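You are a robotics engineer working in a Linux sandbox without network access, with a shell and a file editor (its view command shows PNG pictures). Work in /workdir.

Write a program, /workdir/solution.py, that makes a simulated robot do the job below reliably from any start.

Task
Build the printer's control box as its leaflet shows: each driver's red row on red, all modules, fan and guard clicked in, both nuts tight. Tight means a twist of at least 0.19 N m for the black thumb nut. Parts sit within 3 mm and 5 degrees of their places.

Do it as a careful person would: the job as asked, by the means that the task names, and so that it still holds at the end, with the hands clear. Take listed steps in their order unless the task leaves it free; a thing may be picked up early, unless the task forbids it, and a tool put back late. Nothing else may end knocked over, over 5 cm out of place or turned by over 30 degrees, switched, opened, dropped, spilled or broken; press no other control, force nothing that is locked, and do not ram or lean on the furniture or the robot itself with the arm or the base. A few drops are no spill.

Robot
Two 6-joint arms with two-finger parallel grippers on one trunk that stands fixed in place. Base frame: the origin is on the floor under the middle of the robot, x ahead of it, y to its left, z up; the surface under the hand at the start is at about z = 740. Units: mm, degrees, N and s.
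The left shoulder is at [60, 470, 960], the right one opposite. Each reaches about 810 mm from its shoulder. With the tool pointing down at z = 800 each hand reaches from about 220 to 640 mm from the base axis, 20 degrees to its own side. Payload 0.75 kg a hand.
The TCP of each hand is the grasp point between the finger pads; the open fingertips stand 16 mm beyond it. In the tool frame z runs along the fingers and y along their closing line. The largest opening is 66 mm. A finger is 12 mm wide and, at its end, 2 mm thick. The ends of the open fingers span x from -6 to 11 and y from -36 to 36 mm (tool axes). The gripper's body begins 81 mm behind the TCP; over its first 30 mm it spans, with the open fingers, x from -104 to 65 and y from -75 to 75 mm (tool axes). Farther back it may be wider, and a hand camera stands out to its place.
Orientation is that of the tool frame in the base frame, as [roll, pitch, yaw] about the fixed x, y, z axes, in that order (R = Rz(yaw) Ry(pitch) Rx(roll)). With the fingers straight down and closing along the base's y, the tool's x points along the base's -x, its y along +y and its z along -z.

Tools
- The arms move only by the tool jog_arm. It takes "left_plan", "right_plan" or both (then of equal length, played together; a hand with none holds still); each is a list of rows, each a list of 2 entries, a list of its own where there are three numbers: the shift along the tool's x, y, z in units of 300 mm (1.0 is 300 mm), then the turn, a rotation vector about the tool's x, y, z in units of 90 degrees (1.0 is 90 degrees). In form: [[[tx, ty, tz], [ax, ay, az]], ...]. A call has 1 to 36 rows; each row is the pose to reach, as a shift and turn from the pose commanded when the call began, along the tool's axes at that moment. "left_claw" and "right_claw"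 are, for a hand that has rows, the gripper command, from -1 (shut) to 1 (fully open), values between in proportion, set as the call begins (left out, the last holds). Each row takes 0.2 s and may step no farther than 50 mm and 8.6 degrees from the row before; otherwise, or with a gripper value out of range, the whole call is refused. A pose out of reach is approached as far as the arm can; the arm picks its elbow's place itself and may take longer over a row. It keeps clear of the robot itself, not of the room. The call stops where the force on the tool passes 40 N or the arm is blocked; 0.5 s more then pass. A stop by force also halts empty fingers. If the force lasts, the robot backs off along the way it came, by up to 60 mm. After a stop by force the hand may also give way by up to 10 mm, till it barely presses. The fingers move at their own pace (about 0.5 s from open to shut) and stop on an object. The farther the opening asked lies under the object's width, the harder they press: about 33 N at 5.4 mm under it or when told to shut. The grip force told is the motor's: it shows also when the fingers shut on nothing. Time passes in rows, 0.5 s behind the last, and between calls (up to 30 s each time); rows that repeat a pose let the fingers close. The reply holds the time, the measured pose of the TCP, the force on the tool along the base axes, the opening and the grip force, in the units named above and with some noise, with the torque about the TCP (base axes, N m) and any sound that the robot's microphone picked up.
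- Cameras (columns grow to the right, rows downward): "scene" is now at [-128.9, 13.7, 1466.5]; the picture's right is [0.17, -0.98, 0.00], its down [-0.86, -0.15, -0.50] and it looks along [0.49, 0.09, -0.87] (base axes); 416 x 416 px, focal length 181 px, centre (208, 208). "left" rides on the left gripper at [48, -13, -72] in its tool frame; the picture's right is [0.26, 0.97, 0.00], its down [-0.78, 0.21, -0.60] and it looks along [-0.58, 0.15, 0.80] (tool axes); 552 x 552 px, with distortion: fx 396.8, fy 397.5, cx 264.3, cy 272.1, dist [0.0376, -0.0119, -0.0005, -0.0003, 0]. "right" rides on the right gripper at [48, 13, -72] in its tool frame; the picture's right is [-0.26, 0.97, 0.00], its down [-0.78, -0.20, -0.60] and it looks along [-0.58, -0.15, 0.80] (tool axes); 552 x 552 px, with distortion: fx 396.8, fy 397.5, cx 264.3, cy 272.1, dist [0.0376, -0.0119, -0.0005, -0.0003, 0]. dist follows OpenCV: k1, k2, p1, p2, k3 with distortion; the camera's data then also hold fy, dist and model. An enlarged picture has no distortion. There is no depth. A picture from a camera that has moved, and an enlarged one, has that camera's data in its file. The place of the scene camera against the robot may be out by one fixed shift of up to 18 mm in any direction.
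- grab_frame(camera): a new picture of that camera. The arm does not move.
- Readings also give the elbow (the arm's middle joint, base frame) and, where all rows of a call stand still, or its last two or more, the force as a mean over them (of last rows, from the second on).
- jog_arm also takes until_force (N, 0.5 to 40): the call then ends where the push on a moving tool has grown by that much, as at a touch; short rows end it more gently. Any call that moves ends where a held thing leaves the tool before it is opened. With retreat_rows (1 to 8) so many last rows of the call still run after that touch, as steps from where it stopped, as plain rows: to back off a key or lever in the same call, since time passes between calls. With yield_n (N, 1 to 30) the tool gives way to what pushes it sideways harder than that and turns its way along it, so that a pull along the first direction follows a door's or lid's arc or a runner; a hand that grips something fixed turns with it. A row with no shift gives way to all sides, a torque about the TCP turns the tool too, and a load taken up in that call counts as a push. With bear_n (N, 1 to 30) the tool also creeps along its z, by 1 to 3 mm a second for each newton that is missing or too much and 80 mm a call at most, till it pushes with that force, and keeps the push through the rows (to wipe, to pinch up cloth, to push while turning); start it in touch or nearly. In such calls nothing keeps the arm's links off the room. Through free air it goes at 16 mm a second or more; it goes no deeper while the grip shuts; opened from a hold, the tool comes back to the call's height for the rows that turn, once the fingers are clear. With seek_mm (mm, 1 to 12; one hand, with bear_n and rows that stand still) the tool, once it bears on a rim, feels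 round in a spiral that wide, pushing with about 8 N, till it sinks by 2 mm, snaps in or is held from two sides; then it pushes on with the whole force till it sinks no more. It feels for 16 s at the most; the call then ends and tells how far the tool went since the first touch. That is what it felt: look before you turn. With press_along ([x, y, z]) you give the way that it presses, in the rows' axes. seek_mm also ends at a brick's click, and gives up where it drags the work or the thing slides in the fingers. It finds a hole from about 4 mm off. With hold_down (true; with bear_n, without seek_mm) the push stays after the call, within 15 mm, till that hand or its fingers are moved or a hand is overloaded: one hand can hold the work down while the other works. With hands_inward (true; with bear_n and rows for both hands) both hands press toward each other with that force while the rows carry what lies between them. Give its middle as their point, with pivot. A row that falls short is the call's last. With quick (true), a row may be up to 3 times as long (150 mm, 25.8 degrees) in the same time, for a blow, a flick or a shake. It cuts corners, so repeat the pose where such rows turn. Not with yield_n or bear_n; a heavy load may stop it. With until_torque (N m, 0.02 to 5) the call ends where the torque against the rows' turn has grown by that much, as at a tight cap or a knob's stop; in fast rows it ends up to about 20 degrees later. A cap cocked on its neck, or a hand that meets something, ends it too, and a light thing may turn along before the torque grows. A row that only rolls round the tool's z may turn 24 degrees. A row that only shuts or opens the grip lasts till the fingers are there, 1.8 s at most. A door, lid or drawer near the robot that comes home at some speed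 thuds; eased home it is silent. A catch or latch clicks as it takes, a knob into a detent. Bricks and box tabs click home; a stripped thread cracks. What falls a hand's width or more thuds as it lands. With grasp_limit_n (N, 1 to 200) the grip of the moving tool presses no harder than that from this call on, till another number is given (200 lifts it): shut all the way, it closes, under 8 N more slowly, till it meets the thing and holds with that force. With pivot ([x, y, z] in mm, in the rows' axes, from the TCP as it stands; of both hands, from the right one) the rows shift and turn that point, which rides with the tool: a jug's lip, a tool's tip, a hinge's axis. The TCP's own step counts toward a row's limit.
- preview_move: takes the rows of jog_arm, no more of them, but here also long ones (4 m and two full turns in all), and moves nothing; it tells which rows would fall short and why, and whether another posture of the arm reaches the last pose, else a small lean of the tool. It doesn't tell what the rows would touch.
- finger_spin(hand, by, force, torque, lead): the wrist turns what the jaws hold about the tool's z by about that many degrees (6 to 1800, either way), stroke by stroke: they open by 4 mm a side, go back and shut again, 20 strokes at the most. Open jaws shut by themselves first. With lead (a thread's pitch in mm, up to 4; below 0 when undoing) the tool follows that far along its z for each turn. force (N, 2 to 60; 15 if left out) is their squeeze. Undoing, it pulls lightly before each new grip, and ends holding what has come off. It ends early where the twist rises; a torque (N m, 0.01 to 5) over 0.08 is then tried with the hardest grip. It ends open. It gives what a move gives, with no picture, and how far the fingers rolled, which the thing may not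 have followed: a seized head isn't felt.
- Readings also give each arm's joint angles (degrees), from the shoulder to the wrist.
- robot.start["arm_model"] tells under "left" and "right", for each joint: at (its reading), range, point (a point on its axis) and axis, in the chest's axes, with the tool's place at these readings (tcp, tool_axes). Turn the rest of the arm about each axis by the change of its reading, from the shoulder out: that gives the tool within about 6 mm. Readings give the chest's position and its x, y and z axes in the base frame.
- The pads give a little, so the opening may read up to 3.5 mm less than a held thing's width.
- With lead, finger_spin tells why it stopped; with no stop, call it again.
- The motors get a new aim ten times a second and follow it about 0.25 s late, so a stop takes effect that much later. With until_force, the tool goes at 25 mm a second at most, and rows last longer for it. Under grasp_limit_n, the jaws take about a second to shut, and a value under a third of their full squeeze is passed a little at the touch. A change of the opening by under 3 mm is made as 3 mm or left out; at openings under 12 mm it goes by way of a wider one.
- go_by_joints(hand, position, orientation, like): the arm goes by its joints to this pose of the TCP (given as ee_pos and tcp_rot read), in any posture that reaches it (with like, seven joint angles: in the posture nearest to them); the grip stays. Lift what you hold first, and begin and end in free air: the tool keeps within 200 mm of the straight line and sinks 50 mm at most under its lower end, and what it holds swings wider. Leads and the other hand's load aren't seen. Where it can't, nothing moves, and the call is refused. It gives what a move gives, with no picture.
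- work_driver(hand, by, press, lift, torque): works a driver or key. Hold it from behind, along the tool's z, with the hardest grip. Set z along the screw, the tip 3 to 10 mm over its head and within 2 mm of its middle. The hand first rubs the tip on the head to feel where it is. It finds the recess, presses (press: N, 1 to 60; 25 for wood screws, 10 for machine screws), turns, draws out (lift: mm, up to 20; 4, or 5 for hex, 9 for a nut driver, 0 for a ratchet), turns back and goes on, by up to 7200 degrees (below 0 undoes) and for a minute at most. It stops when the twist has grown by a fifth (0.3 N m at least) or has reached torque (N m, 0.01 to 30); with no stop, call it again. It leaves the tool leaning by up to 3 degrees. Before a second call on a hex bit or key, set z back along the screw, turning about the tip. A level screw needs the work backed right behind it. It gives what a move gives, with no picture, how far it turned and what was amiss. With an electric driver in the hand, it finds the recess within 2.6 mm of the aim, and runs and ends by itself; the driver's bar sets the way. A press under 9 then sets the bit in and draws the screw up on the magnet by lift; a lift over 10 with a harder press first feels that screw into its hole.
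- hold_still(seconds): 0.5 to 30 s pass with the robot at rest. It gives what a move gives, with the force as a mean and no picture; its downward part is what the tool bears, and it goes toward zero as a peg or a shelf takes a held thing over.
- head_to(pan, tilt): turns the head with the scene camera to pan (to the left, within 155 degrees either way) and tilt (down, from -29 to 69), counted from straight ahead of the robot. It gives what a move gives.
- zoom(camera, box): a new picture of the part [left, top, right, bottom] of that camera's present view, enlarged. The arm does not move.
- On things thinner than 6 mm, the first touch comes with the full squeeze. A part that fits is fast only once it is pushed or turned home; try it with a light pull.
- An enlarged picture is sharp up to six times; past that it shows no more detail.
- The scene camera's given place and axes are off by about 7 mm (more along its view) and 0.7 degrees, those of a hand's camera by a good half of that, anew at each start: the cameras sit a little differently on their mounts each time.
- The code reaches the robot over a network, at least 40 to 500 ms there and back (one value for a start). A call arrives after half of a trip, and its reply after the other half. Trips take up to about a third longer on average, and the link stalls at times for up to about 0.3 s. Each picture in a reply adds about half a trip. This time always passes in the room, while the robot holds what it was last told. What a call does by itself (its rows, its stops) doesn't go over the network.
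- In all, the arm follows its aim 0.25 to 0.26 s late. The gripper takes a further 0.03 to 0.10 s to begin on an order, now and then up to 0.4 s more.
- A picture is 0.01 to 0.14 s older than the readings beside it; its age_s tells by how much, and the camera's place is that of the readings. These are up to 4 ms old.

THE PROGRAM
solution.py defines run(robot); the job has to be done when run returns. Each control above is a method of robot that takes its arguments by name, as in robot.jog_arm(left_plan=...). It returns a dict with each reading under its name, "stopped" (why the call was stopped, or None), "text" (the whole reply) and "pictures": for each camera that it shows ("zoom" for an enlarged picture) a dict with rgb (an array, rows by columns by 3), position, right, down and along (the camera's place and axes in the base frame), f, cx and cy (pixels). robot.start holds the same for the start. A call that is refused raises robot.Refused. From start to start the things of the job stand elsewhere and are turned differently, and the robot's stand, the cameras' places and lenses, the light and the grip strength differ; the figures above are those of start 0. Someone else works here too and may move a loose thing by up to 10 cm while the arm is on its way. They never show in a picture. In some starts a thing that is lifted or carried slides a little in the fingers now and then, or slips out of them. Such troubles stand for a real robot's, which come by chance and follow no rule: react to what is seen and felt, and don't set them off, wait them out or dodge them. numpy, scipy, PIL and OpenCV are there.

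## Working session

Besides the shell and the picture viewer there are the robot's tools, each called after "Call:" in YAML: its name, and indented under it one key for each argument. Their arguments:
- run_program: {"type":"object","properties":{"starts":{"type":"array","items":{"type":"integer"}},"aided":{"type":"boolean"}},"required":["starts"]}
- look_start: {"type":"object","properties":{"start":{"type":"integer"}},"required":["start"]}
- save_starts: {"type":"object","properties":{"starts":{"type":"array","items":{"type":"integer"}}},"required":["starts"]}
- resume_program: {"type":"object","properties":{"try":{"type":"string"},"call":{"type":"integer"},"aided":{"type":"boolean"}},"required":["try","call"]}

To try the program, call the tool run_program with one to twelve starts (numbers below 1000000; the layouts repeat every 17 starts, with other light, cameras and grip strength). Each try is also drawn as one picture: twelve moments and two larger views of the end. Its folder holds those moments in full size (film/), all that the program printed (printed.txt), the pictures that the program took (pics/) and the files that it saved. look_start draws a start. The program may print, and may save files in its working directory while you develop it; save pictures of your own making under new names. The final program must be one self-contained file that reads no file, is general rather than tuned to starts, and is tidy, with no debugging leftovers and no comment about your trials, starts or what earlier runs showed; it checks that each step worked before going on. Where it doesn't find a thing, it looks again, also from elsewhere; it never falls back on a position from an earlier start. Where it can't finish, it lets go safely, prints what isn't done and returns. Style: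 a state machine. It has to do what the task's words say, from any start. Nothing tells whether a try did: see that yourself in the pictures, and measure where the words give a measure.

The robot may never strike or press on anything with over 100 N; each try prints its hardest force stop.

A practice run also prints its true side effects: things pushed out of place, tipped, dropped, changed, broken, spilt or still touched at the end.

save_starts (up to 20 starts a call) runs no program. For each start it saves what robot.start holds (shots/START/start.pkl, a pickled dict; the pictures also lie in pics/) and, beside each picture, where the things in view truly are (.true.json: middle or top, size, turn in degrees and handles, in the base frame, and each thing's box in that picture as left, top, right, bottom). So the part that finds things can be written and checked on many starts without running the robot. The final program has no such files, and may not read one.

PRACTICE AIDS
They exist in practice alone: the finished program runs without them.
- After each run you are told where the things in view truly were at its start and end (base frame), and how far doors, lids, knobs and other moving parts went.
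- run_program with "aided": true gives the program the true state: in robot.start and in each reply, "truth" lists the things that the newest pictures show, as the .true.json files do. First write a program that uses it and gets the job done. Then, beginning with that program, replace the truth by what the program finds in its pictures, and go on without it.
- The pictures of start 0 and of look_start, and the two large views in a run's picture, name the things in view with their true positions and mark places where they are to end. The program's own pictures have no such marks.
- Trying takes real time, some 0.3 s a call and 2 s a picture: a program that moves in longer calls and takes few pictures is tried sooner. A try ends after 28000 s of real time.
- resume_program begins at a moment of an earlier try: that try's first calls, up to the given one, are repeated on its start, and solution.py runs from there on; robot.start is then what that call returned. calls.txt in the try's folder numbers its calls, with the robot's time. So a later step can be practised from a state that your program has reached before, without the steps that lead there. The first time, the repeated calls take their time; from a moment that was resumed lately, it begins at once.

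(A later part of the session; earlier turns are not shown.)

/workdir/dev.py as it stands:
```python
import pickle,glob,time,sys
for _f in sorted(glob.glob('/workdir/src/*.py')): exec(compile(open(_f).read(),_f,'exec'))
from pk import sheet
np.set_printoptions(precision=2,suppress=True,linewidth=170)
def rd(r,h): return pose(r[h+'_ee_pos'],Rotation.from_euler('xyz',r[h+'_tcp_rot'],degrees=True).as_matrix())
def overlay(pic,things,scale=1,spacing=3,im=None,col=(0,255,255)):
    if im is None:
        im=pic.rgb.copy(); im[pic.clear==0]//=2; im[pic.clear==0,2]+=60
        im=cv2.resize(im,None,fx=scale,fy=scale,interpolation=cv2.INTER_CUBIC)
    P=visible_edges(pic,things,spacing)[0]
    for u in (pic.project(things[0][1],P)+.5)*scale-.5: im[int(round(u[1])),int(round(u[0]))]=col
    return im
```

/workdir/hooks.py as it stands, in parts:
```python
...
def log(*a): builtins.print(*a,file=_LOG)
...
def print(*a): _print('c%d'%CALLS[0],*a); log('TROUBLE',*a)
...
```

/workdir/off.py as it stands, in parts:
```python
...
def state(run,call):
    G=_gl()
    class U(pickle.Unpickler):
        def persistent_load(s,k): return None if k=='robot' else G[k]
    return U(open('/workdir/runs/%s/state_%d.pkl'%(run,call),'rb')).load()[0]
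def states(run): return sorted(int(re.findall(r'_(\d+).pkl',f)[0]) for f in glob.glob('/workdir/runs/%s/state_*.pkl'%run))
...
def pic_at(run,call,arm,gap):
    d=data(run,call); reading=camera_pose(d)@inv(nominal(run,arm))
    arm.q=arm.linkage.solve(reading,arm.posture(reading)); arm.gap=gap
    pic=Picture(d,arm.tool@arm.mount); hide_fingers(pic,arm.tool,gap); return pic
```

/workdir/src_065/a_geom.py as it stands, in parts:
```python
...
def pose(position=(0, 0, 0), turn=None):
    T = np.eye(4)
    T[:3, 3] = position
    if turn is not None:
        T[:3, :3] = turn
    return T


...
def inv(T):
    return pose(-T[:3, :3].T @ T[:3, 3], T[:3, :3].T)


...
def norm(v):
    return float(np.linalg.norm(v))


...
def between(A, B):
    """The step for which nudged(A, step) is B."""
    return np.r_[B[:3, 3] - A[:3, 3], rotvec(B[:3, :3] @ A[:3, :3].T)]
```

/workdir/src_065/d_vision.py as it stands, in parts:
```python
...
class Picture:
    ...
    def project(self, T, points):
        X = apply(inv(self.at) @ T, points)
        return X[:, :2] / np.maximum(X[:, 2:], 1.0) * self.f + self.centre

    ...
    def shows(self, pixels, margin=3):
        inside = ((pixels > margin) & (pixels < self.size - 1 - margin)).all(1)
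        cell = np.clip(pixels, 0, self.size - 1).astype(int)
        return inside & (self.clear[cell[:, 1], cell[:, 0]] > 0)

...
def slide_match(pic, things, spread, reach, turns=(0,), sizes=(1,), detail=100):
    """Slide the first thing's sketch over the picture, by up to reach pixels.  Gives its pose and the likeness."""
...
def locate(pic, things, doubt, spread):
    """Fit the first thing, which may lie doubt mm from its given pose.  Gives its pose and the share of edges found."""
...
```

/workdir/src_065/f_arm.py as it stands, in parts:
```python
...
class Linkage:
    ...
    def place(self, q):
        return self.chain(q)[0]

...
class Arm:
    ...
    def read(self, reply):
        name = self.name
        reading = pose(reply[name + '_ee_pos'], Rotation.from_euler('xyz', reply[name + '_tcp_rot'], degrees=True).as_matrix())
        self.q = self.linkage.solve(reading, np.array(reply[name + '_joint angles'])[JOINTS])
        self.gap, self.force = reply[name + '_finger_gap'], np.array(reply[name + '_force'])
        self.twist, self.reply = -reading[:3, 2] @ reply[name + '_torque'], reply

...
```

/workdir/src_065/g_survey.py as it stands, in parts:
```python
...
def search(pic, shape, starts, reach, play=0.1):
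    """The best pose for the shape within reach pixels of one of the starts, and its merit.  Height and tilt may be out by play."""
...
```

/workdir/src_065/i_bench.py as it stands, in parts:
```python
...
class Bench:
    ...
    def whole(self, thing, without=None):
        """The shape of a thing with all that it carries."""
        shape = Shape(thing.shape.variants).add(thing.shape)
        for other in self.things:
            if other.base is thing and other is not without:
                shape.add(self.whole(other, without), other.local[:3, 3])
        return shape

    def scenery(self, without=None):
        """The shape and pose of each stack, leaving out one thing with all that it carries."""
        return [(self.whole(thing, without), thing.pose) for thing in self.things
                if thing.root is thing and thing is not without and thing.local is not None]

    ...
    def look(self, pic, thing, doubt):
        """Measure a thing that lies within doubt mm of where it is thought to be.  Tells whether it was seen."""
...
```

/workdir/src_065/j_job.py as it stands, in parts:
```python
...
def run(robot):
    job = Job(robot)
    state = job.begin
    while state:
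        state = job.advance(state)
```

View /workdir/pics/m.png

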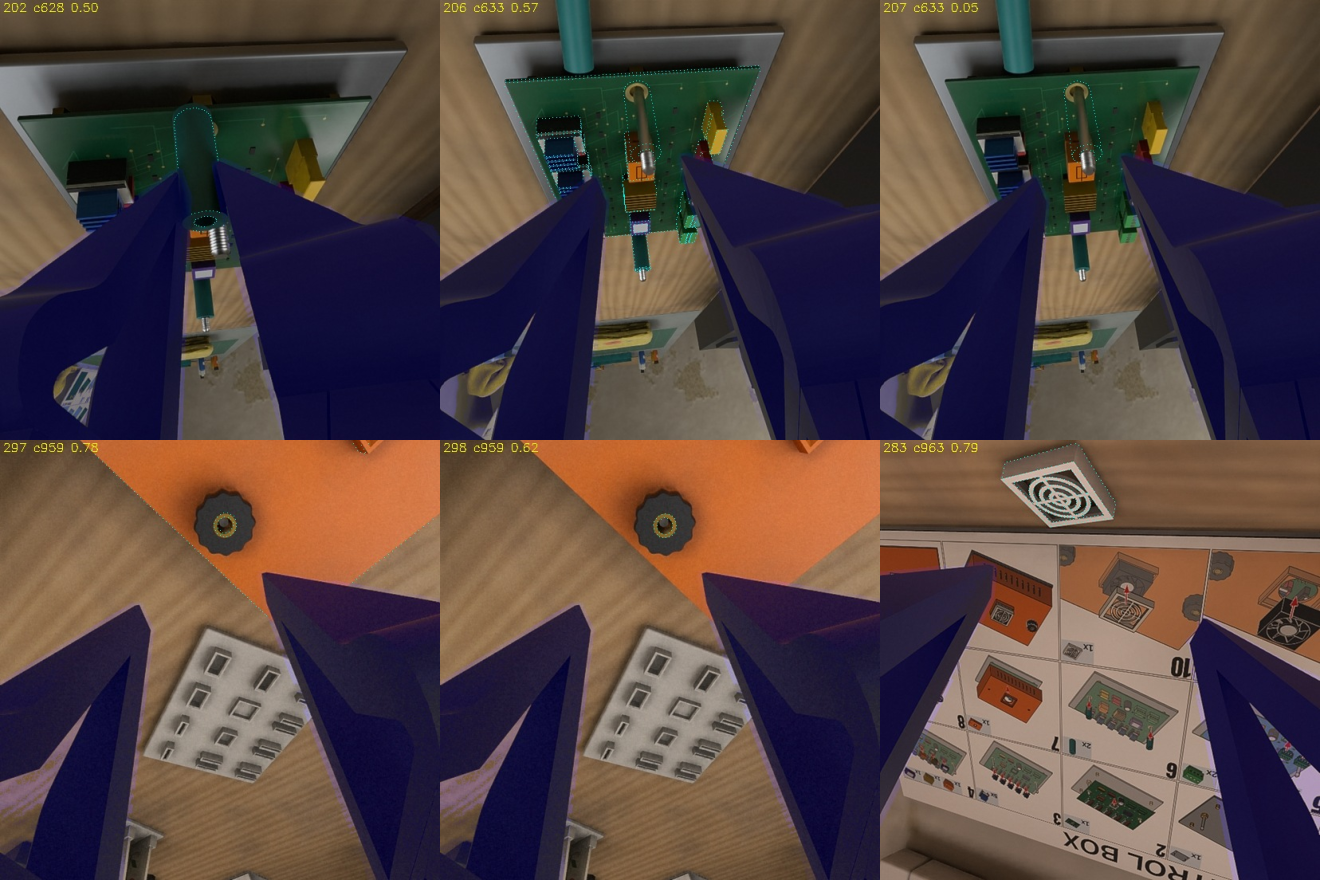

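```bash
cd /workdir; python - <<'E'
import glob,re,collections,numpy as np
G=collections.defaultdict(list)
for f in glob.glob('runs/06[25]*/log.txt'):
    part=None
    for l in open(f):
        m=re.match(r'-- release (.*?)\s*$',l)
        if m: part=m.group(1)
        m=re.search(r'release doubt 2 share (\S+) moved \[(.*?)\]',l)
        if m: G['driver' if 'driver' in part else part.split()[-1]].append((float(m.group(1)),*map(float,m.group(2).split())))
for k,v in G.items():
    v=np.array(v); print(k,len(v),'share',np.sort(v[:,0])[[0,1,2,len(v)//2]],'z',np.sort(v[:,3])[[0,1,len(v)//2,-3,-2,-1]])
E
grep -B8 -A60 "TROUBLE main board" runs/065_start119/log.txt | grep -v "search doubt" | cut -c1-150 | head -64
```

```text
board 24 share [0.59 0.62 0.63 0.72] z [0.01 0.02 0.04 0.07 0.07 0.12]
driver 117 share [0.71 0.71 0.73 0.83] z [-0.21 -0.12  0.34  0.79  0.79  0.84]
relay 22 share [0.66 0.74 0.75 0.81] z [0.82 0.82 1.34 1.73 1.88 2.27]
sink 23 share [0.78 0.78 0.81 0.87] z [-0.12 -0.08  0.04  0.13  0.15  0.16]
module 23 share [0.73 0.74 0.75 0.78] z [-0.3  -0.15  0.22  0.64  0.84  0.95]
fuse 44 share [0.74 0.76 0.76 0.82] z [-1.63 -1.33 -0.66  0.29  0.46  0.47]
block 44 share [0.4  0.45 0.46 0.61] z [-0.76 -0.74 -0.25  0.52  0.56  0.74]
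sleeve 45 share [0.05 0.25 0.25 0.44] z [-1.01 -0.55  0.21  1.69  1.77  3.3 ]
hood 21 share [0.54 0.54 0.55 0.59] z [-0.05 -0.05 -0.    0.03  0.03  0.07]
nut 43 share [0.51 0.54 0.54 0.61] z [-0.45 -0.42  0.64  1.9   2.25  3.29]
fan 21 share [0.6  0.6  0.61 0.76] z [-0.94 -0.84 -0.15  0.05  0.09  0.2 ]
guard 20 share [0.7  0.72 0.75 0.79] z [-0.09  0.01  0.04  0.07  0.11  0.13]
 c81 l move err [-3.18  0.77 -1.16  0.16  0.51 -0.07] F[-1.  0. -8.] gap 15.2/33
   v25 c82 look_in_hand doubt 2 share 0.56 moved [ 0.13 -0.03 -0.03 -0.02 -0.03  0.04] 0.6s
-- carry main board  
 c83 l move err [-1.76 -0.6  -0.07  0.04  0.27 -0.27] F[-13.  14.  -3.] gap 14.8/33
== state offer at call 83
-- offer main board  
   <84 jog_arm> stopped in row 8 (left hand): the held thing left the tool; the commanded pose is now the measured one
 c84 l move err [-0.59  0.98  1.48  0.26 -0.2  -0.04] proud [-4.75  5.7  75.34] F[-10.  11.  -2.] gap 0.0/26
TROUBLE main board: the left arm was stopped in row 8 (left hand): the held thing left the tool; the commanded pose is now the measured one
== state recover at call 84
-- recover main board  
 c85 l rest  proud [-4.1   5.82 76.63] F[ 4. -4. -6.] gap 0.0/25
 c86 l claw 29.9 F[ 11. -12.  -3.] gap 30.0/0
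 c87 l move err [ 1.46 -1.35 16.1  -1.36 -1.33  0.07] F[ 1.  0. -6.] gap 30.0/0
== state refind at call 87
-- refind main board  
 c88 l move err [-0.75  1.45 -2.24  0.19  0.48 -0.08] F[ 14. -14.   1.] gap 66.0/0
   search merit 0.26 (array([531.55,  74.8 , 767.54]), -89, 9) 3.0s
 c90 l move err [ 0.67  0.91 -1.34  0.22  0.01  0.3 ] F[ 12. -11.   3.] gap 66.0/0
   search merit 0.44 (array([550.1 ,  71.22, 769.54]), -84, 27) 1.2s
 c92 l move err [-1.02 -1.1  -2.15  0.18  0.24  0.1 ] F[-11.  14.  -2.] gap 66.0/0
   v38 c93 hunt doubt 12 share 0.61 moved [ 0.74  3.06  7.82 -1.07  8.06 -3.19] 0.2s
== state choose at call 93
-- choose main board  @234s
== state approach at call 93
-- approach main board l tilt 48 fetch 
 c94 l move err [ 0.91  0.74 -1.77  0.48  0.26  0.4 ] F[16. -8. -2.] gap 66.0/0
   v39 c95 look doubt 20 share 0.59 moved [ 0.62  0.1   0.37 -0.27 -0.09  0.16] 0.3s
 c96 l move err [-0.45 -1.23 -0.16 -0.03 -0.34 -0.33] F[-14.   8.   3.] gap 66.0/0
   v40 c97 look doubt 3 share 0.51 moved [-0.32  0.2   0.17 -0.36 -0.07  0.04] 0.3s
-- fetch main board  
 c98 l slide [  2.52  -4.54 -11.  ] F[-14.   8.   2.] gap 66.0/0
 c99 l slide [  1.41  -2.64 -12.29] F[-15.   7.   4.] gap 66.0/0
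 c100 l slide [ 0.61 -1.3  -9.33] F[-13.   7.   4.] gap 66.0/0
 c101 l rest  F[-7.  3.  0.] gap 14.8/33
 c102 l move err [ 4.43 -1.01 10.43 -0.99 -1.66  0.21] F[18. -8. -2.] gap 15.2/33
 c103 l rest  F[11. -4. -2.] gap 15.2/33
 c104 l claw 66 F[ 9. -4. -2.] gap 66.0/0
 c105 l move err [ 0.06 -0.78  1.68 -0.12  0.18 -0.02] F[ 6. -2. -6.] gap 66.0/0
== state search at call 105
-- search main board  
 c106 l move err [-0.52  0.96 -3.4  -0.26  0.07  0.24] F[ 3. -0. -6.] gap 66.0/0
   <107 grab_frame> taken
   search merit 0.28 (array([560.7 ,  94.37, 777.36]), -109, 35) 0.7s
 c116 l move err [-2.65 -2.3  -0.28  0.15  0.18 -0.03] F[-12.  11.  -5.] gap 66.0/0
   search merit 0.64 (array([544.25,  95.05, 757.39]), -110, 4) 1.8s
 c118 l move err [-3.21 -1.2   0.16  0.24 -0.09 -0.78] F[-11.  13.  -2.] gap 66.0/0
   v47 c119 hunt doubt 12 share 0.69 moved [ 0.34  0.04 -0.67  0.03  0.01  0.04] 0.2s
== state choose at call 119
-- choose main board  @289s
-- preview main board  
```

```bash
cd /workdir; python - <<'E'
import glob,re
from PIL import Image
L=[]
for f in sorted(glob.glob('runs/06[25]*/log.txt')):
    part=None
    for l in open(f):
        m=re.match(r'-- release (.*?)\s*$',l)
        if m: part=m.group(1)
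        m=re.search(r'v(\d+) c(\d+) release doubt 2 share (\S+) moved \[(.*?)\]',l)
        if m and 'sleeve' in part and (float(m.group(3))<.33 or float(m.group(4).split()[2])>2): L.append((f,m.groups())); print(f,part,m.groups())
c=Image.new('RGB',(1200,800))
for k,(f,g) in enumerate(L[:6]): c.paste(Image.open(f[:-7]+'v%03d.jpg'%int(g[0])).crop((130,0,430,300)).resize((400,400)),(k%3*400,k//3*400))
c.save('pics/m.png')
E
grep -n -i "sleeve" src/c_models.py; sed -n 1,30p src/c_models.py
```

```text
runs/062_start104/log.txt left sleeve ('170', '474', '0.29', ' 0.28  0.18  0.02 -0.38  0.3  -0.  ')
runs/062_start108/log.txt left sleeve ('170', '484', '0.25', ' 0.32  0.33  0.66 -1.2   0.8  -0.  ')
runs/062_start109/log.txt left sleeve ('171', '499', '0.31', ' 0.66  0.38  0.75 -0.32 -0.08 -0.  ')
runs/062_start110/log.txt left sleeve ('182', '500', '0.31', ' 0.44  0.34 -0.06 -0.83  0.58 -0.  ')
runs/065_start117/log.txt left sleeve ('187', '536', '0.31', ' 0.72 -0.2   3.3  -0.55 -0.9  -0.  ')
runs/065_start117/log.txt left sleeve ('216', '586', '0.25', ' 0.33 -0.01  1.69  0.39  0.02  0.  ')
runs/065_start118/log.txt right sleeve ('193', '527', '0.32', '-0.42  0.01  0.36 -0.02  0.41 -0.  ')
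runs/065_start123/log.txt right sleeve ('207', '633', '0.05', '-0.1  -0.01  0.29  0.03 -0.43  0.  ')
14:SLEEVE_LENGTH, NUT_HEIGHT, FAN_HEIGHT, GUARD_HEIGHT = 40.0, 14.0, 20.0, 9.6
77:def sleeve_shape():
78:    return Shape().disc(0, 0, 13.5, 0, SLEEVE_LENGTH, TEAL).disc(0, 0, 6.7, SLEEVE_LENGTH, SLEEVE_LENGTH + 0.02, (15, 40, 38))
99:DRIVER, TERMINAL, SLEEVE, NUT = driver_shape(), terminal_shape(), sleeve_shape(), nut_shape()


# ---------------------------------------------------------------- the parts

WOOD, GREY, WHITE, STEEL = (160, 125, 88), (165, 160, 152), (220, 216, 208), (175, 178, 188)
RED, GREEN, BLUE, YELLOW = (200, 40, 42), (65, 160, 75), (35, 75, 165), (220, 170, 25)
ORANGE, PURPLE, TEAL, GOLD = (222, 115, 42), (105, 62, 160), (45, 125, 120), (205, 145, 35)
BLACK, HOLE, BRASS, LACQUER = (45, 45, 48), (30, 25, 20), (215, 175, 70), (65, 125, 90)

STUD_X, STUD_TOP = 80.0, 70.0
PLATE_TOP, BOARD_TOP, BOARD_THICKNESS, REST_TOP = 6.0, 19.6, 1.6, 14.0
HOOD_FOOT, HOOD_ROOF, COLLAR_TOP = 7.5, 55.7, 64.0
HOLDER_TOP, STRIP_TOP = 8.0, 6.0
SLEEVE_LENGTH, NUT_HEIGHT, FAN_HEIGHT, GUARD_HEIGHT = 40.0, 14.0, 20.0, 9.6
THREAD, PITCH = 6.0, 1.0


def plate_shape():
    shape = Shape().box(0, 0, 204, 148, 0, PLATE_TOP, STEEL)
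    for x in (-STUD_X, STUD_X):
        for y, width in ((-53, 6.8), (0, 12), (53, 6.8)):
            shape.disc(x, y, width, PLATE_TOP, BOARD_TOP - BOARD_THICKNESS, BRASS)
        shape.disc(x, 0, 5.6, BOARD_TOP - BOARD_THICKNESS, STUD_TOP - 1, (100, 98, 95))
        shape.disc(x, 0, 4.1, STUD_TOP - 1, STUD_TOP, WHITE)
    return shape


def hood_shape():
    shape = Shape().box(0, 0, 200, 144, 0, HOOD_ROOF, ORANGE).frame(0, 0, 45.4, 45.4, 2.3, HOOD_ROOF, COLLAR_TOP, ORANGE)
    for x, width in ((-STUD_X, 7.3), (0, 31.7), (STUD_X, 7.3)):
```

View /workdir/pics/m.png

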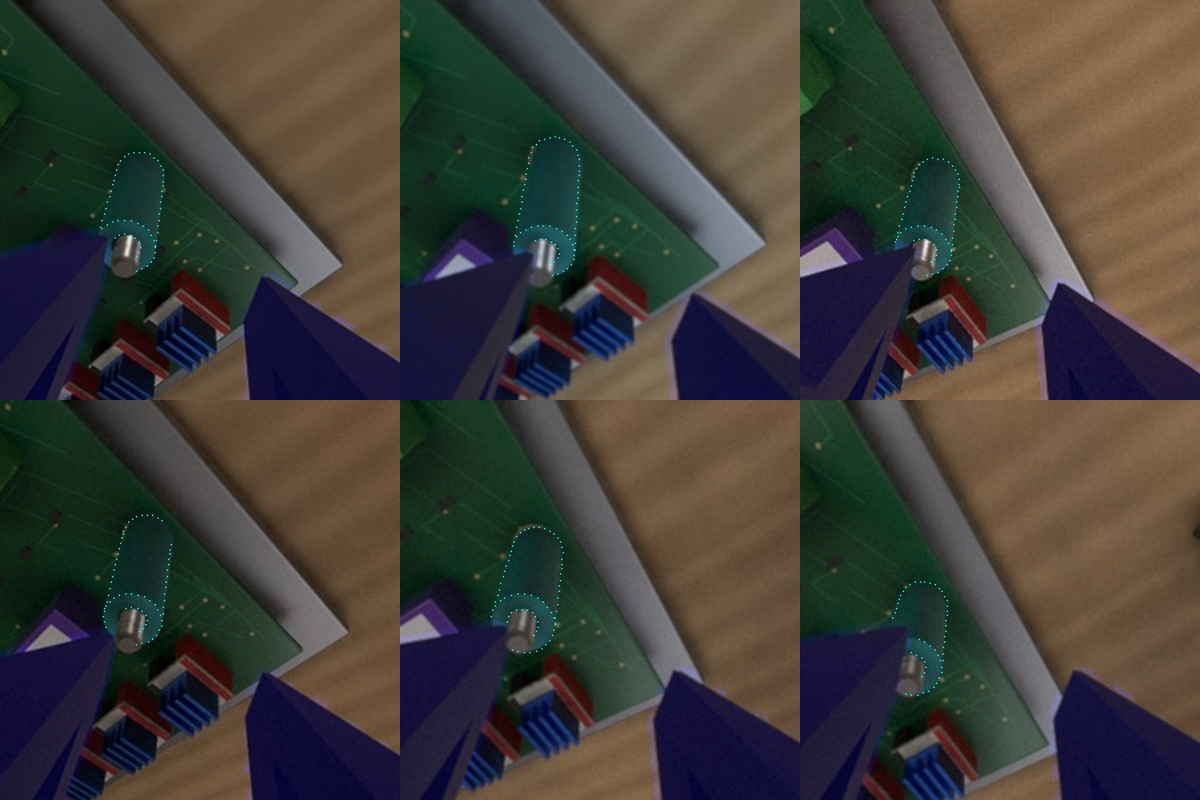

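```bash
cd /workdir; cat > g2.py <<'E'
from off import *
import collections,multiprocessing as mp
def one(run):
    out=[]; L=open('runs/%s/log.txt'%run).read().split('\n'); S=states(run)
    for i,l in enumerate(L):
        if l.startswith('-- grasp') and not any(w in l for w in('board','hood','nut','fan')):
            x=[k for k in L[i:i+9] if 'look_in_hand' in k]
            if not x: continue
            c=int(re.search(r' c(\d+)',x[0]).group(1)); gap=float(re.findall(r'gap (\S+)/',' '.join(L[i:i+6]))[-1])
            j=state(run,min(s for s in S if s>=c)); p,a=j.part,j.arm
            j0=state(run,max(s for s in S if s<c)); p0=j0.part
            if p0.base is None or p.base is not a: continue
            under=j.holder if p0.base is j0.holder else j.strip if p0.base is j0.strip else None
            if under is None: continue
            pic=pic_at(run,c,a,gap); sh=j.whole(under)
            T,s=locate(pic,[(sh,under.pose)],3,(3,3,1.5,.5,.5,1))
            T2,s2=locate(pic,[(sh,p.pose@inv(p0.local))],5,(3,3,4,3,3,2))
            out.append((run[-3:],c,p.name,s,s2,between(under.pose,T),between(under.pose,T2)))
    return out
if __name__=='__main__':
    R=sum(mp.Pool(2).map(one,[r for r in sorted(os.listdir('runs')) if r.startswith('065')]),[])
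    print(len(R),np.percentile([r[3] for r in R],[0,1,5,50]),np.percentile([r[4] for r in R],[50,95,99,100]))
    for r in R:
        if r[3]<.45 or r[4]>.3 or norm(r[5][:2])>3: print(*r[:3],'%.2f %.2f'%r[3:5],*r[5:])
E
time python g2.py
```

```text
157 [0.13 0.48 0.52 0.65] [0.12 0.35 0.47 0.58]
117 597 right sleeve 0.56 0.05 [-3.63 -4.23 -0.06  0.45  0.02 -2.14] [-1.1  -5.6  21.88  4.51  2.32 -2.58]
118 112 driver 1 0.78 0.13 [ 2.62 -1.49 -0.38 -0.27  0.05 -0.68] [-3.46 -0.16 20.27 -2.38  1.69 -1.03]
118 138 driver 2 0.65 0.09 [ 2.99 -1.29 -0.03 -0.1  -0.03  0.01] [ 5.3  -1.   17.55 -3.96 -3.74  1.08]
118 358 red fuse 0.56 0.34 [ 0.67 -0.8  -0.17  0.01  0.12 -0.2 ] [ 1.51 -2.38 20.39  0.52  2.21 -0.19]
119 187 driver 2 0.76 0.38 [-2.27 -0.6  -0.02  0.18 -0.15  0.07] [-1.1  -0.85  4.65 -3.42 -2.14  0.89]
119 298 heater relay 0.72 0.38 [-1.72 -0.07 -0.13  0.18 -0.06 -0.07] [ 0.46 -1.04  5.26 -3.16 -3.31  1.93]
119 324 heat sink 0.66 0.46 [-2.54 -0.98 -0.03  0.15 -0.03  0.09] [-0.28 -2.29  4.92 -2.36 -2.23  1.35]
119 350 radio module 0.67 0.10 [-3.34 -2.29  0.06  0.09 -0.01  0.83] [-1.87  4.27 27.03 -1.01 -0.46  0.19]
119 427 red fuse 0.73 0.33 [-3.32 -1.12 -0.01  0.29  0.14 -0.06] [-1.15 -5.15 22.25  1.31  2.32  1.68]
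119 454 left terminal block 0.68 0.35 [-2.19 -0.83  0.66 -0.08  0.12  0.26] [-1.98 -2.64 11.05 -4.32 -5.39 -2.68]
119 488 right terminal block 0.68 0.36 [-2.54 -0.56  0.42  0.04  0.01  0.15] [-4.02  4.64 21.04 -4.67  0.34  0.23]
119 571 right sleeve 0.93 0.08 [-3.28 -2.81  1.65  0.35  0.11 -0.96] [ 4.91 -1.43 20.91  0.16  1.2  -2.05]
121 295 heat sink 0.59 0.33 [-3.02  0.06 -0.25  0.16  0.09  0.1 ] [-1.35 -1.09  3.98 -2.76 -1.46  1.57]
121 458 left sleeve 0.72 0.09 [-4.52  1.24  2.23  0.07 -0.58  2.19] [-2.24  1.32 24.85  1.85  3.19 -0.93]
122 325 radio module 0.63 0.10 [-1.91 -2.47 -0.32 -0.02  0.    0.78] [ 5.44  1.4  30.67  1.1  -3.11  1.83]
122 495 right sleeve 0.65 0.05 [-2.4  -3.7   0.32  0.49  0.41 -1.04] [ 5.26 -1.83 26.53 -0.78  1.38 -0.58]
123 293 heat sink 0.63 0.41 [ 1.89  0.64 -0.46  0.16  0.   -0.06] [ 3.54 -2.02  5.27 -3.58 -0.81  1.64]
123 445 right terminal block 0.68 0.35 [ 1.13 -0.62 -0.03  0.04  0.07  0.36] [ 2.38  5.02 20.3   2.16  1.47  0.23]
124 278 heater relay 0.61 0.34 [ 2.31 -0.63 -0.37  0.04 -0.32  0.  ] [ 4.39 -2.52  5.28 -4.04 -1.89  1.9 ]
124 450 right terminal block 0.63 0.26 [ 2.89 -0.87 -0.62  0.31  0.02 -0.21] [ 3.57  5.02 22.16  3.71  0.43 -0.38]
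125 175 driver 3 0.13 0.58 [ 0.49  0.06  0.72  0.42  0.22 -0.05] [ 3.05  0.69 13.83  1.82 -4.56 -0.92]
126 377 red fuse 0.65 0.30 [ 0.75  1.33  0.38 -0.07 -0.09  0.03] [ 0.79 -1.41 24.66 -0.02  0.74 -0.03]
126 519 right sleeve 0.61 0.03 [-2.93 -2.67  0.16 -0.03 -0.01 -0.74] [ 3.39 -4.11 30.95  1.88  0.3  -1.13]
127 251 heater relay 0.64 0.36 [ 0.54  2.23  0.11  0.07 -0.07  0.01] [ 2.67  0.83  5.46 -3.66 -2.01  1.7 ]
127 371 red fuse 0.63 0.48 [ 0.14  2.1  -0.07  0.29  0.15  0.16] [ 0.81  0.22 21.62  0.74  1.75  0.13]
128 355 yellow fuse 0.59 0.20 [-3.38  0.42  0.21  0.03  0.13 -0.26] [-3.42  1.76 23.98  0.67  2.32 -0.36]
128 381 red fuse 0.71 0.31 [-2.84  1.   -0.1   0.11  0.24 -0.09] [-2.99  0.   23.01 -2.41  1.93 -0.12]
128 469 left sleeve 0.61 0.15 [-1.55  3.45  0.3  -0.25 -0.09  0.34] [ 0.13  1.69 14.37  2.45  1.07 -0.37]
real	0m37.759s
user	1m13.134s
sys	0m0.941s
```

```bash
cd /workdir; cat > g3.py <<'E'
from off import *
import collections,multiprocessing as mp
def one(run):
    out=[]; L=open('runs/%s/log.txt'%run).read().split('\n'); S=states(run); part=''
    for i,l in enumerate(L):
        m=re.match(r'-- release (.*?)\s*$',l)
        if m: part=m.group(1)
        m=re.search(r'v(\d+) c(\d+) release doubt',l)
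        if m and part.split()[-1] in('sleeve','block','relay','fuse'):
            c=int(m.group(2)); j=state(run,c); a=j.arm; pic=pic_at(run,c,a,a.gap)
            for p in ([j.part] if 'sleeve' in part else j.sleeves):
                T=p.place.pose; u=pic.project(T,[(0,0,0),(0,0,40)])
                if not pic.shows(u,20).all() and 'sleeve' not in part: continue
                r=[locate(pic,[(p.shape,T)]+j.scenery(p),2,sp)[1] for sp in((.5,.5,3,1,1,1),(1,1,1,1,1,1))]
                lk=slide_match(pic,[(p.shape,T)]+j.scenery(p),(1,1,1,1,1,1),3)[1]
                out.append(('sleeve' in part,*r,lk))
    return out
if __name__=='__main__':
    R=np.array(sum(mp.Pool(2).map(one,[r for r in sorted(os.listdir('runs')) if r[:3] in('062','065') and '111' not in r and '125' not in r]),[]))
    print(np.sort(R[R[:,0]==1,1:],0)[:6].T); print((R[:,0]==0).sum(),np.sort(R[R[:,0]==0,1:],0)[-6:].T)
E
time python g3.py
```

```text
multiprocessing.pool.RemoteTraceback: 
"""
Traceback (most recent call last):
  File "/workdir/g3.py", line 10, in one
    c=int(m.group(2)); j=state(run,c); a=j.arm; pic=pic_at(run,c,a,a.gap)
                                                    ~~~~~~^^^^^^^^^^^^^^^
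  File "/workdir/off.py", line 22, in pic_at
    d=data(run,call); reading=camera_pose(d)@inv(nominal(run,arm))
  File "/workdir/off.py", line 18, in data
    f=files[calls.index(call)-len(calls)]
            ~~~~~~~~~~~^^^^^^
ValueError: 537 is not in list
"""

The above exception was the direct cause of the following exception:

Traceback (most recent call last):
  File "/workdir/g3.py", line 19, in <module>
    R=np.array(sum(mp.Pool(2).map(one,[r for r in sorted(os.listdir('runs')) if r[:3] in('062','065') and '111' not in r and '125' not in r]),[]))
                   ~~~~~~~~~~~~~~^^^^^^^^^^^^^^^^^^^^^^^^^^^^^^^^^^^^^^^^^^^^^^^^^^^^^^^^^^^^^^^^^^^^^^^^^^^^^^^^^^^^^^^^^^^^^^^^^^^^^^^^^^^^
ValueError: 537 is not in list

real	0m24.370s
user	0m47.857s
sys	0m0.258s
```

```bash
cd /workdir; sed -i "s/and '125' not in r/and '125' not in r and '113' not in r/" g3.py; time python g3.py
```

```text
[[0.   0.   0.   0.   0.07 0.09]
 [0.   0.   0.   0.   0.08 0.09]
 [0.   0.   0.   0.   0.06 0.11]]
145 [[0.28 0.28 0.29 0.29 0.31 0.45]
 [0.31 0.31 0.32 0.32 0.34 0.59]
 [0.31 0.32 0.32 0.32 0.32 0.33]]
real	0m24.582s
user	0m47.992s
sys	0m0.505s
```

```bash
cd /workdir; python - <<'E'
s=open('g3.py').read()
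s=s.replace("a=j.arm; pic=pic_at(run,c,a,a.gap)","a=j.left if ' l move' in L[i-2] else j.right; pic=pic_at(run,c,a,a.gap); j.look(pic,j.board,6)")
s=s.replace("[j.part] if 'sleeve' in part","[p for p in j.sleeves if p.name==part] if 'sleeve' in part")
s=s.replace("c=int(m.group(2)); j=state","c=int(m.group(2))\n            if c not in S: continue\n            j=state")
open('g3.py','w').write(s)
E
time python g3.py
```

```text
[[0.05 0.25 0.25 0.29 0.31 0.31]
 [0.05 0.25 0.28 0.29 0.31 0.32]
 [0.07 0.12 0.12 0.15 0.15 0.17]]
144 [[0.15 0.15 0.16 0.17 0.17 0.18]
 [0.16 0.17 0.2  0.23 0.27 0.31]
 [0.2  0.2  0.2  0.21 0.21 0.21]]
real	1m4.243s
user	2m6.814s
sys	0m0.442s
```

```bash
cd /workdir; sed -n 30,89p src/a_geom.py; cat src/g_survey.py; grep -n "def " src/b_shape.py
```

```text
    return T


def shift(x=0.0, y=0.0, z=0.0):
    return pose((x, y, z))


def rot(vector):
    return Rotation.from_rotvec(np.asarray(vector, float), degrees=True).as_matrix()


def rotvec(R):
    return Rotation.from_matrix(R[:3, :3]).as_rotvec(degrees=True)


def spin(angle):
    return pose(turn=rot((0, 0, angle)))


def flat(x, y, z, yaw):
    return pose((x, y, z), rot((0, 0, yaw)))


def inv(T):
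    return pose(-T[:3, :3].T @ T[:3, 3], T[:3, :3].T)


def apply(T, points):
    return np.asarray(points, float) @ T[:3, :3].T + T[:3, 3]


def yaw_of(T):
    return np.degrees(np.arctan2(T[1, 0] - T[0, 1], T[0, 0] + T[1, 1]))


def tilt_of(T):
    return np.degrees(np.arccos(np.clip(T[2, 2], -1, 1)))


def wrap(angle, period=360.0):
    return (angle + period / 2) % period - period / 2


def unit(v):
    v = np.asarray(v, float)
    return v / np.maximum(np.linalg.norm(v, axis=-1, keepdims=True), 1e-9)


def norm(v):
    return float(np.linalg.norm(v))


def nudged(T, step):
    """T shifted by step[:3] and turned about its origin by step[3:], in the outer axes."""
    return pose(T[:3, 3] + step[:3], rot(step[3:]) @ T[:3, :3])


def between(A, B):
    """The step for which nudged(A, step) is B."""
    return np.r_[B[:3, 3] - A[:3, 3], rotvec(B[:3, :3] @ A[:3, :3].T)]


# ---------------------------------------------------------------- the table as the head camera sees it

FAR, LEFT = 730.0, 480.0
SPOTS = list(itertools.product((325, 595), (-212, 65, 342)))


def camera_pose(data):
    axes = np.column_stack([data['right'], data['down'], data['along']])
    return pose(data['position'], Rotation.from_matrix(axes).as_matrix())


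def top_view(pics):
    """The pictures of one camera as a single one that looks straight down, with a pixel for each mm of table."""
    x, y, z = pics[0].at[:3, 3]
    size = 960
    data = {'f': z - TABLE, 'cx': LEFT + 60 - y, 'cy': FAR + 190 - x, 'rgb': np.zeros((size, size, 3), np.uint8)}
    at = pose((x, y, z), [[0, -1, 0], [-1, 0, 0], [0, 0, -1]])
    rows, columns = np.mgrid[:size, :size]
    ground = at[:3, 3] + data['f'] * Picture(data, at).rays(np.c_[columns.ravel(), rows.ravel()])
    total, count = np.zeros((size, size, 3), 'f4'), np.zeros((size, size, 1), 'f4')
    for pic in pics:
        where = pic.project(np.eye(4), ground).reshape(size, size, 2).astype('f4')
        weight = np.maximum(np.minimum(where - 1, pic.size - 2 - where).min(2, keepdims=True), 0) ** 2
        total += weight * cv2.remap(pic.rgb, where, None, cv2.INTER_CUBIC)
        count += weight
    view = Picture(dict(data, rgb=(total / (count + 1e-6)).astype(np.uint8)), at)
    view.clear = (count[..., 0] > 0).astype(np.uint8)
    return view


def colour_match(pic, things):
    """How well the hue and the brightness of the first thing agree with the picture, from 0 to 1."""
    box = np.clip(pic.outline(*things[0]), 0, pic.size)
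    pixels = np.stack(np.meshgrid(np.linspace(box[0], box[2], 30), np.linspace(box[1], box[3], 30)), 2).reshape(-1, 2)
    pixels = pixels[pic.shows(pixels)]
    _, colour, index = pic.trace(things, pixels)
    if (index == 0).sum() < 10:
        return 0.0
    seen = pic.rgb[pixels[:, 1].round().astype(int), pixels[:, 0].round().astype(int)]
    ratio = np.log(seen[index == 0].mean(0) + 20) - np.log(colour[index == 0].mean(0) + 20)
    return float(np.exp(-0.5 * (((ratio - ratio.mean()) ** 2).sum() / 0.3 ** 2 + (ratio.mean() + 0.25) ** 2 / 0.5 ** 2)))


def search(pic, shape, starts, reach, play=0.1):
    """The best pose for the shape within reach pixels of one of the starts, and its merit.  Height and tilt may be out by play."""
    spread, sizes = (500, 500, 2 * play, 0.1, 0.1, 30), (0.9, 1, 1.1) if play > 1 else (1,)
    found = [slide_match(pic, [(shape, T)], spread, reach, sizes=sizes, detail=40) for T in starts]
    best, tried = (None, 0.0), []
    for T, _ in sorted(found, key=lambda entry: -entry[1]):
        if len(tried) >= 6 or any(norm(between(T, other) / (15, 15, 30, 20, 20, 20)) < 1 for other in tried):
            continue
        tried.append(T)
        T, _ = slide_match(pic, [(shape, T)], spread, 15, np.arange(-9, 10, 3), np.sqrt(sizes))
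        prior = (T, (10, 10, play, play, play, 10))
        if play > 1:
            T, share = locate(pic, [(shape, T)], 5, prior[1])
        else:
            T, share, _ = edge_fit([pic], [(shape, T)], prior, (4, 2))
        _, likeness = slide_match(pic, [(shape, T)], spread, 1)
        merit = (share * max(likeness, 0) * colour_match(pic, [(shape, T)])) ** (1 / 3)
        if merit > best[1]:
            best = (T, merit)
    return best
11:    def __init__(self, variants=()):
14:    def box(self, x, y, width, depth, bottom, top, colour, rough=0):
18:    def disc(self, x, y, diameter, bottom, top, colour, rough=0):
22:    def frame(self, x, y, width, depth, wall, bottom, top, colour):
28:    def add(self, other, offset=(0, 0, 0)):
32:    def corners(self):
37:    def distance(self, points):
45:    def cast(self, origin, rays):
77:    def edge_points(self, origin, spacing):
```

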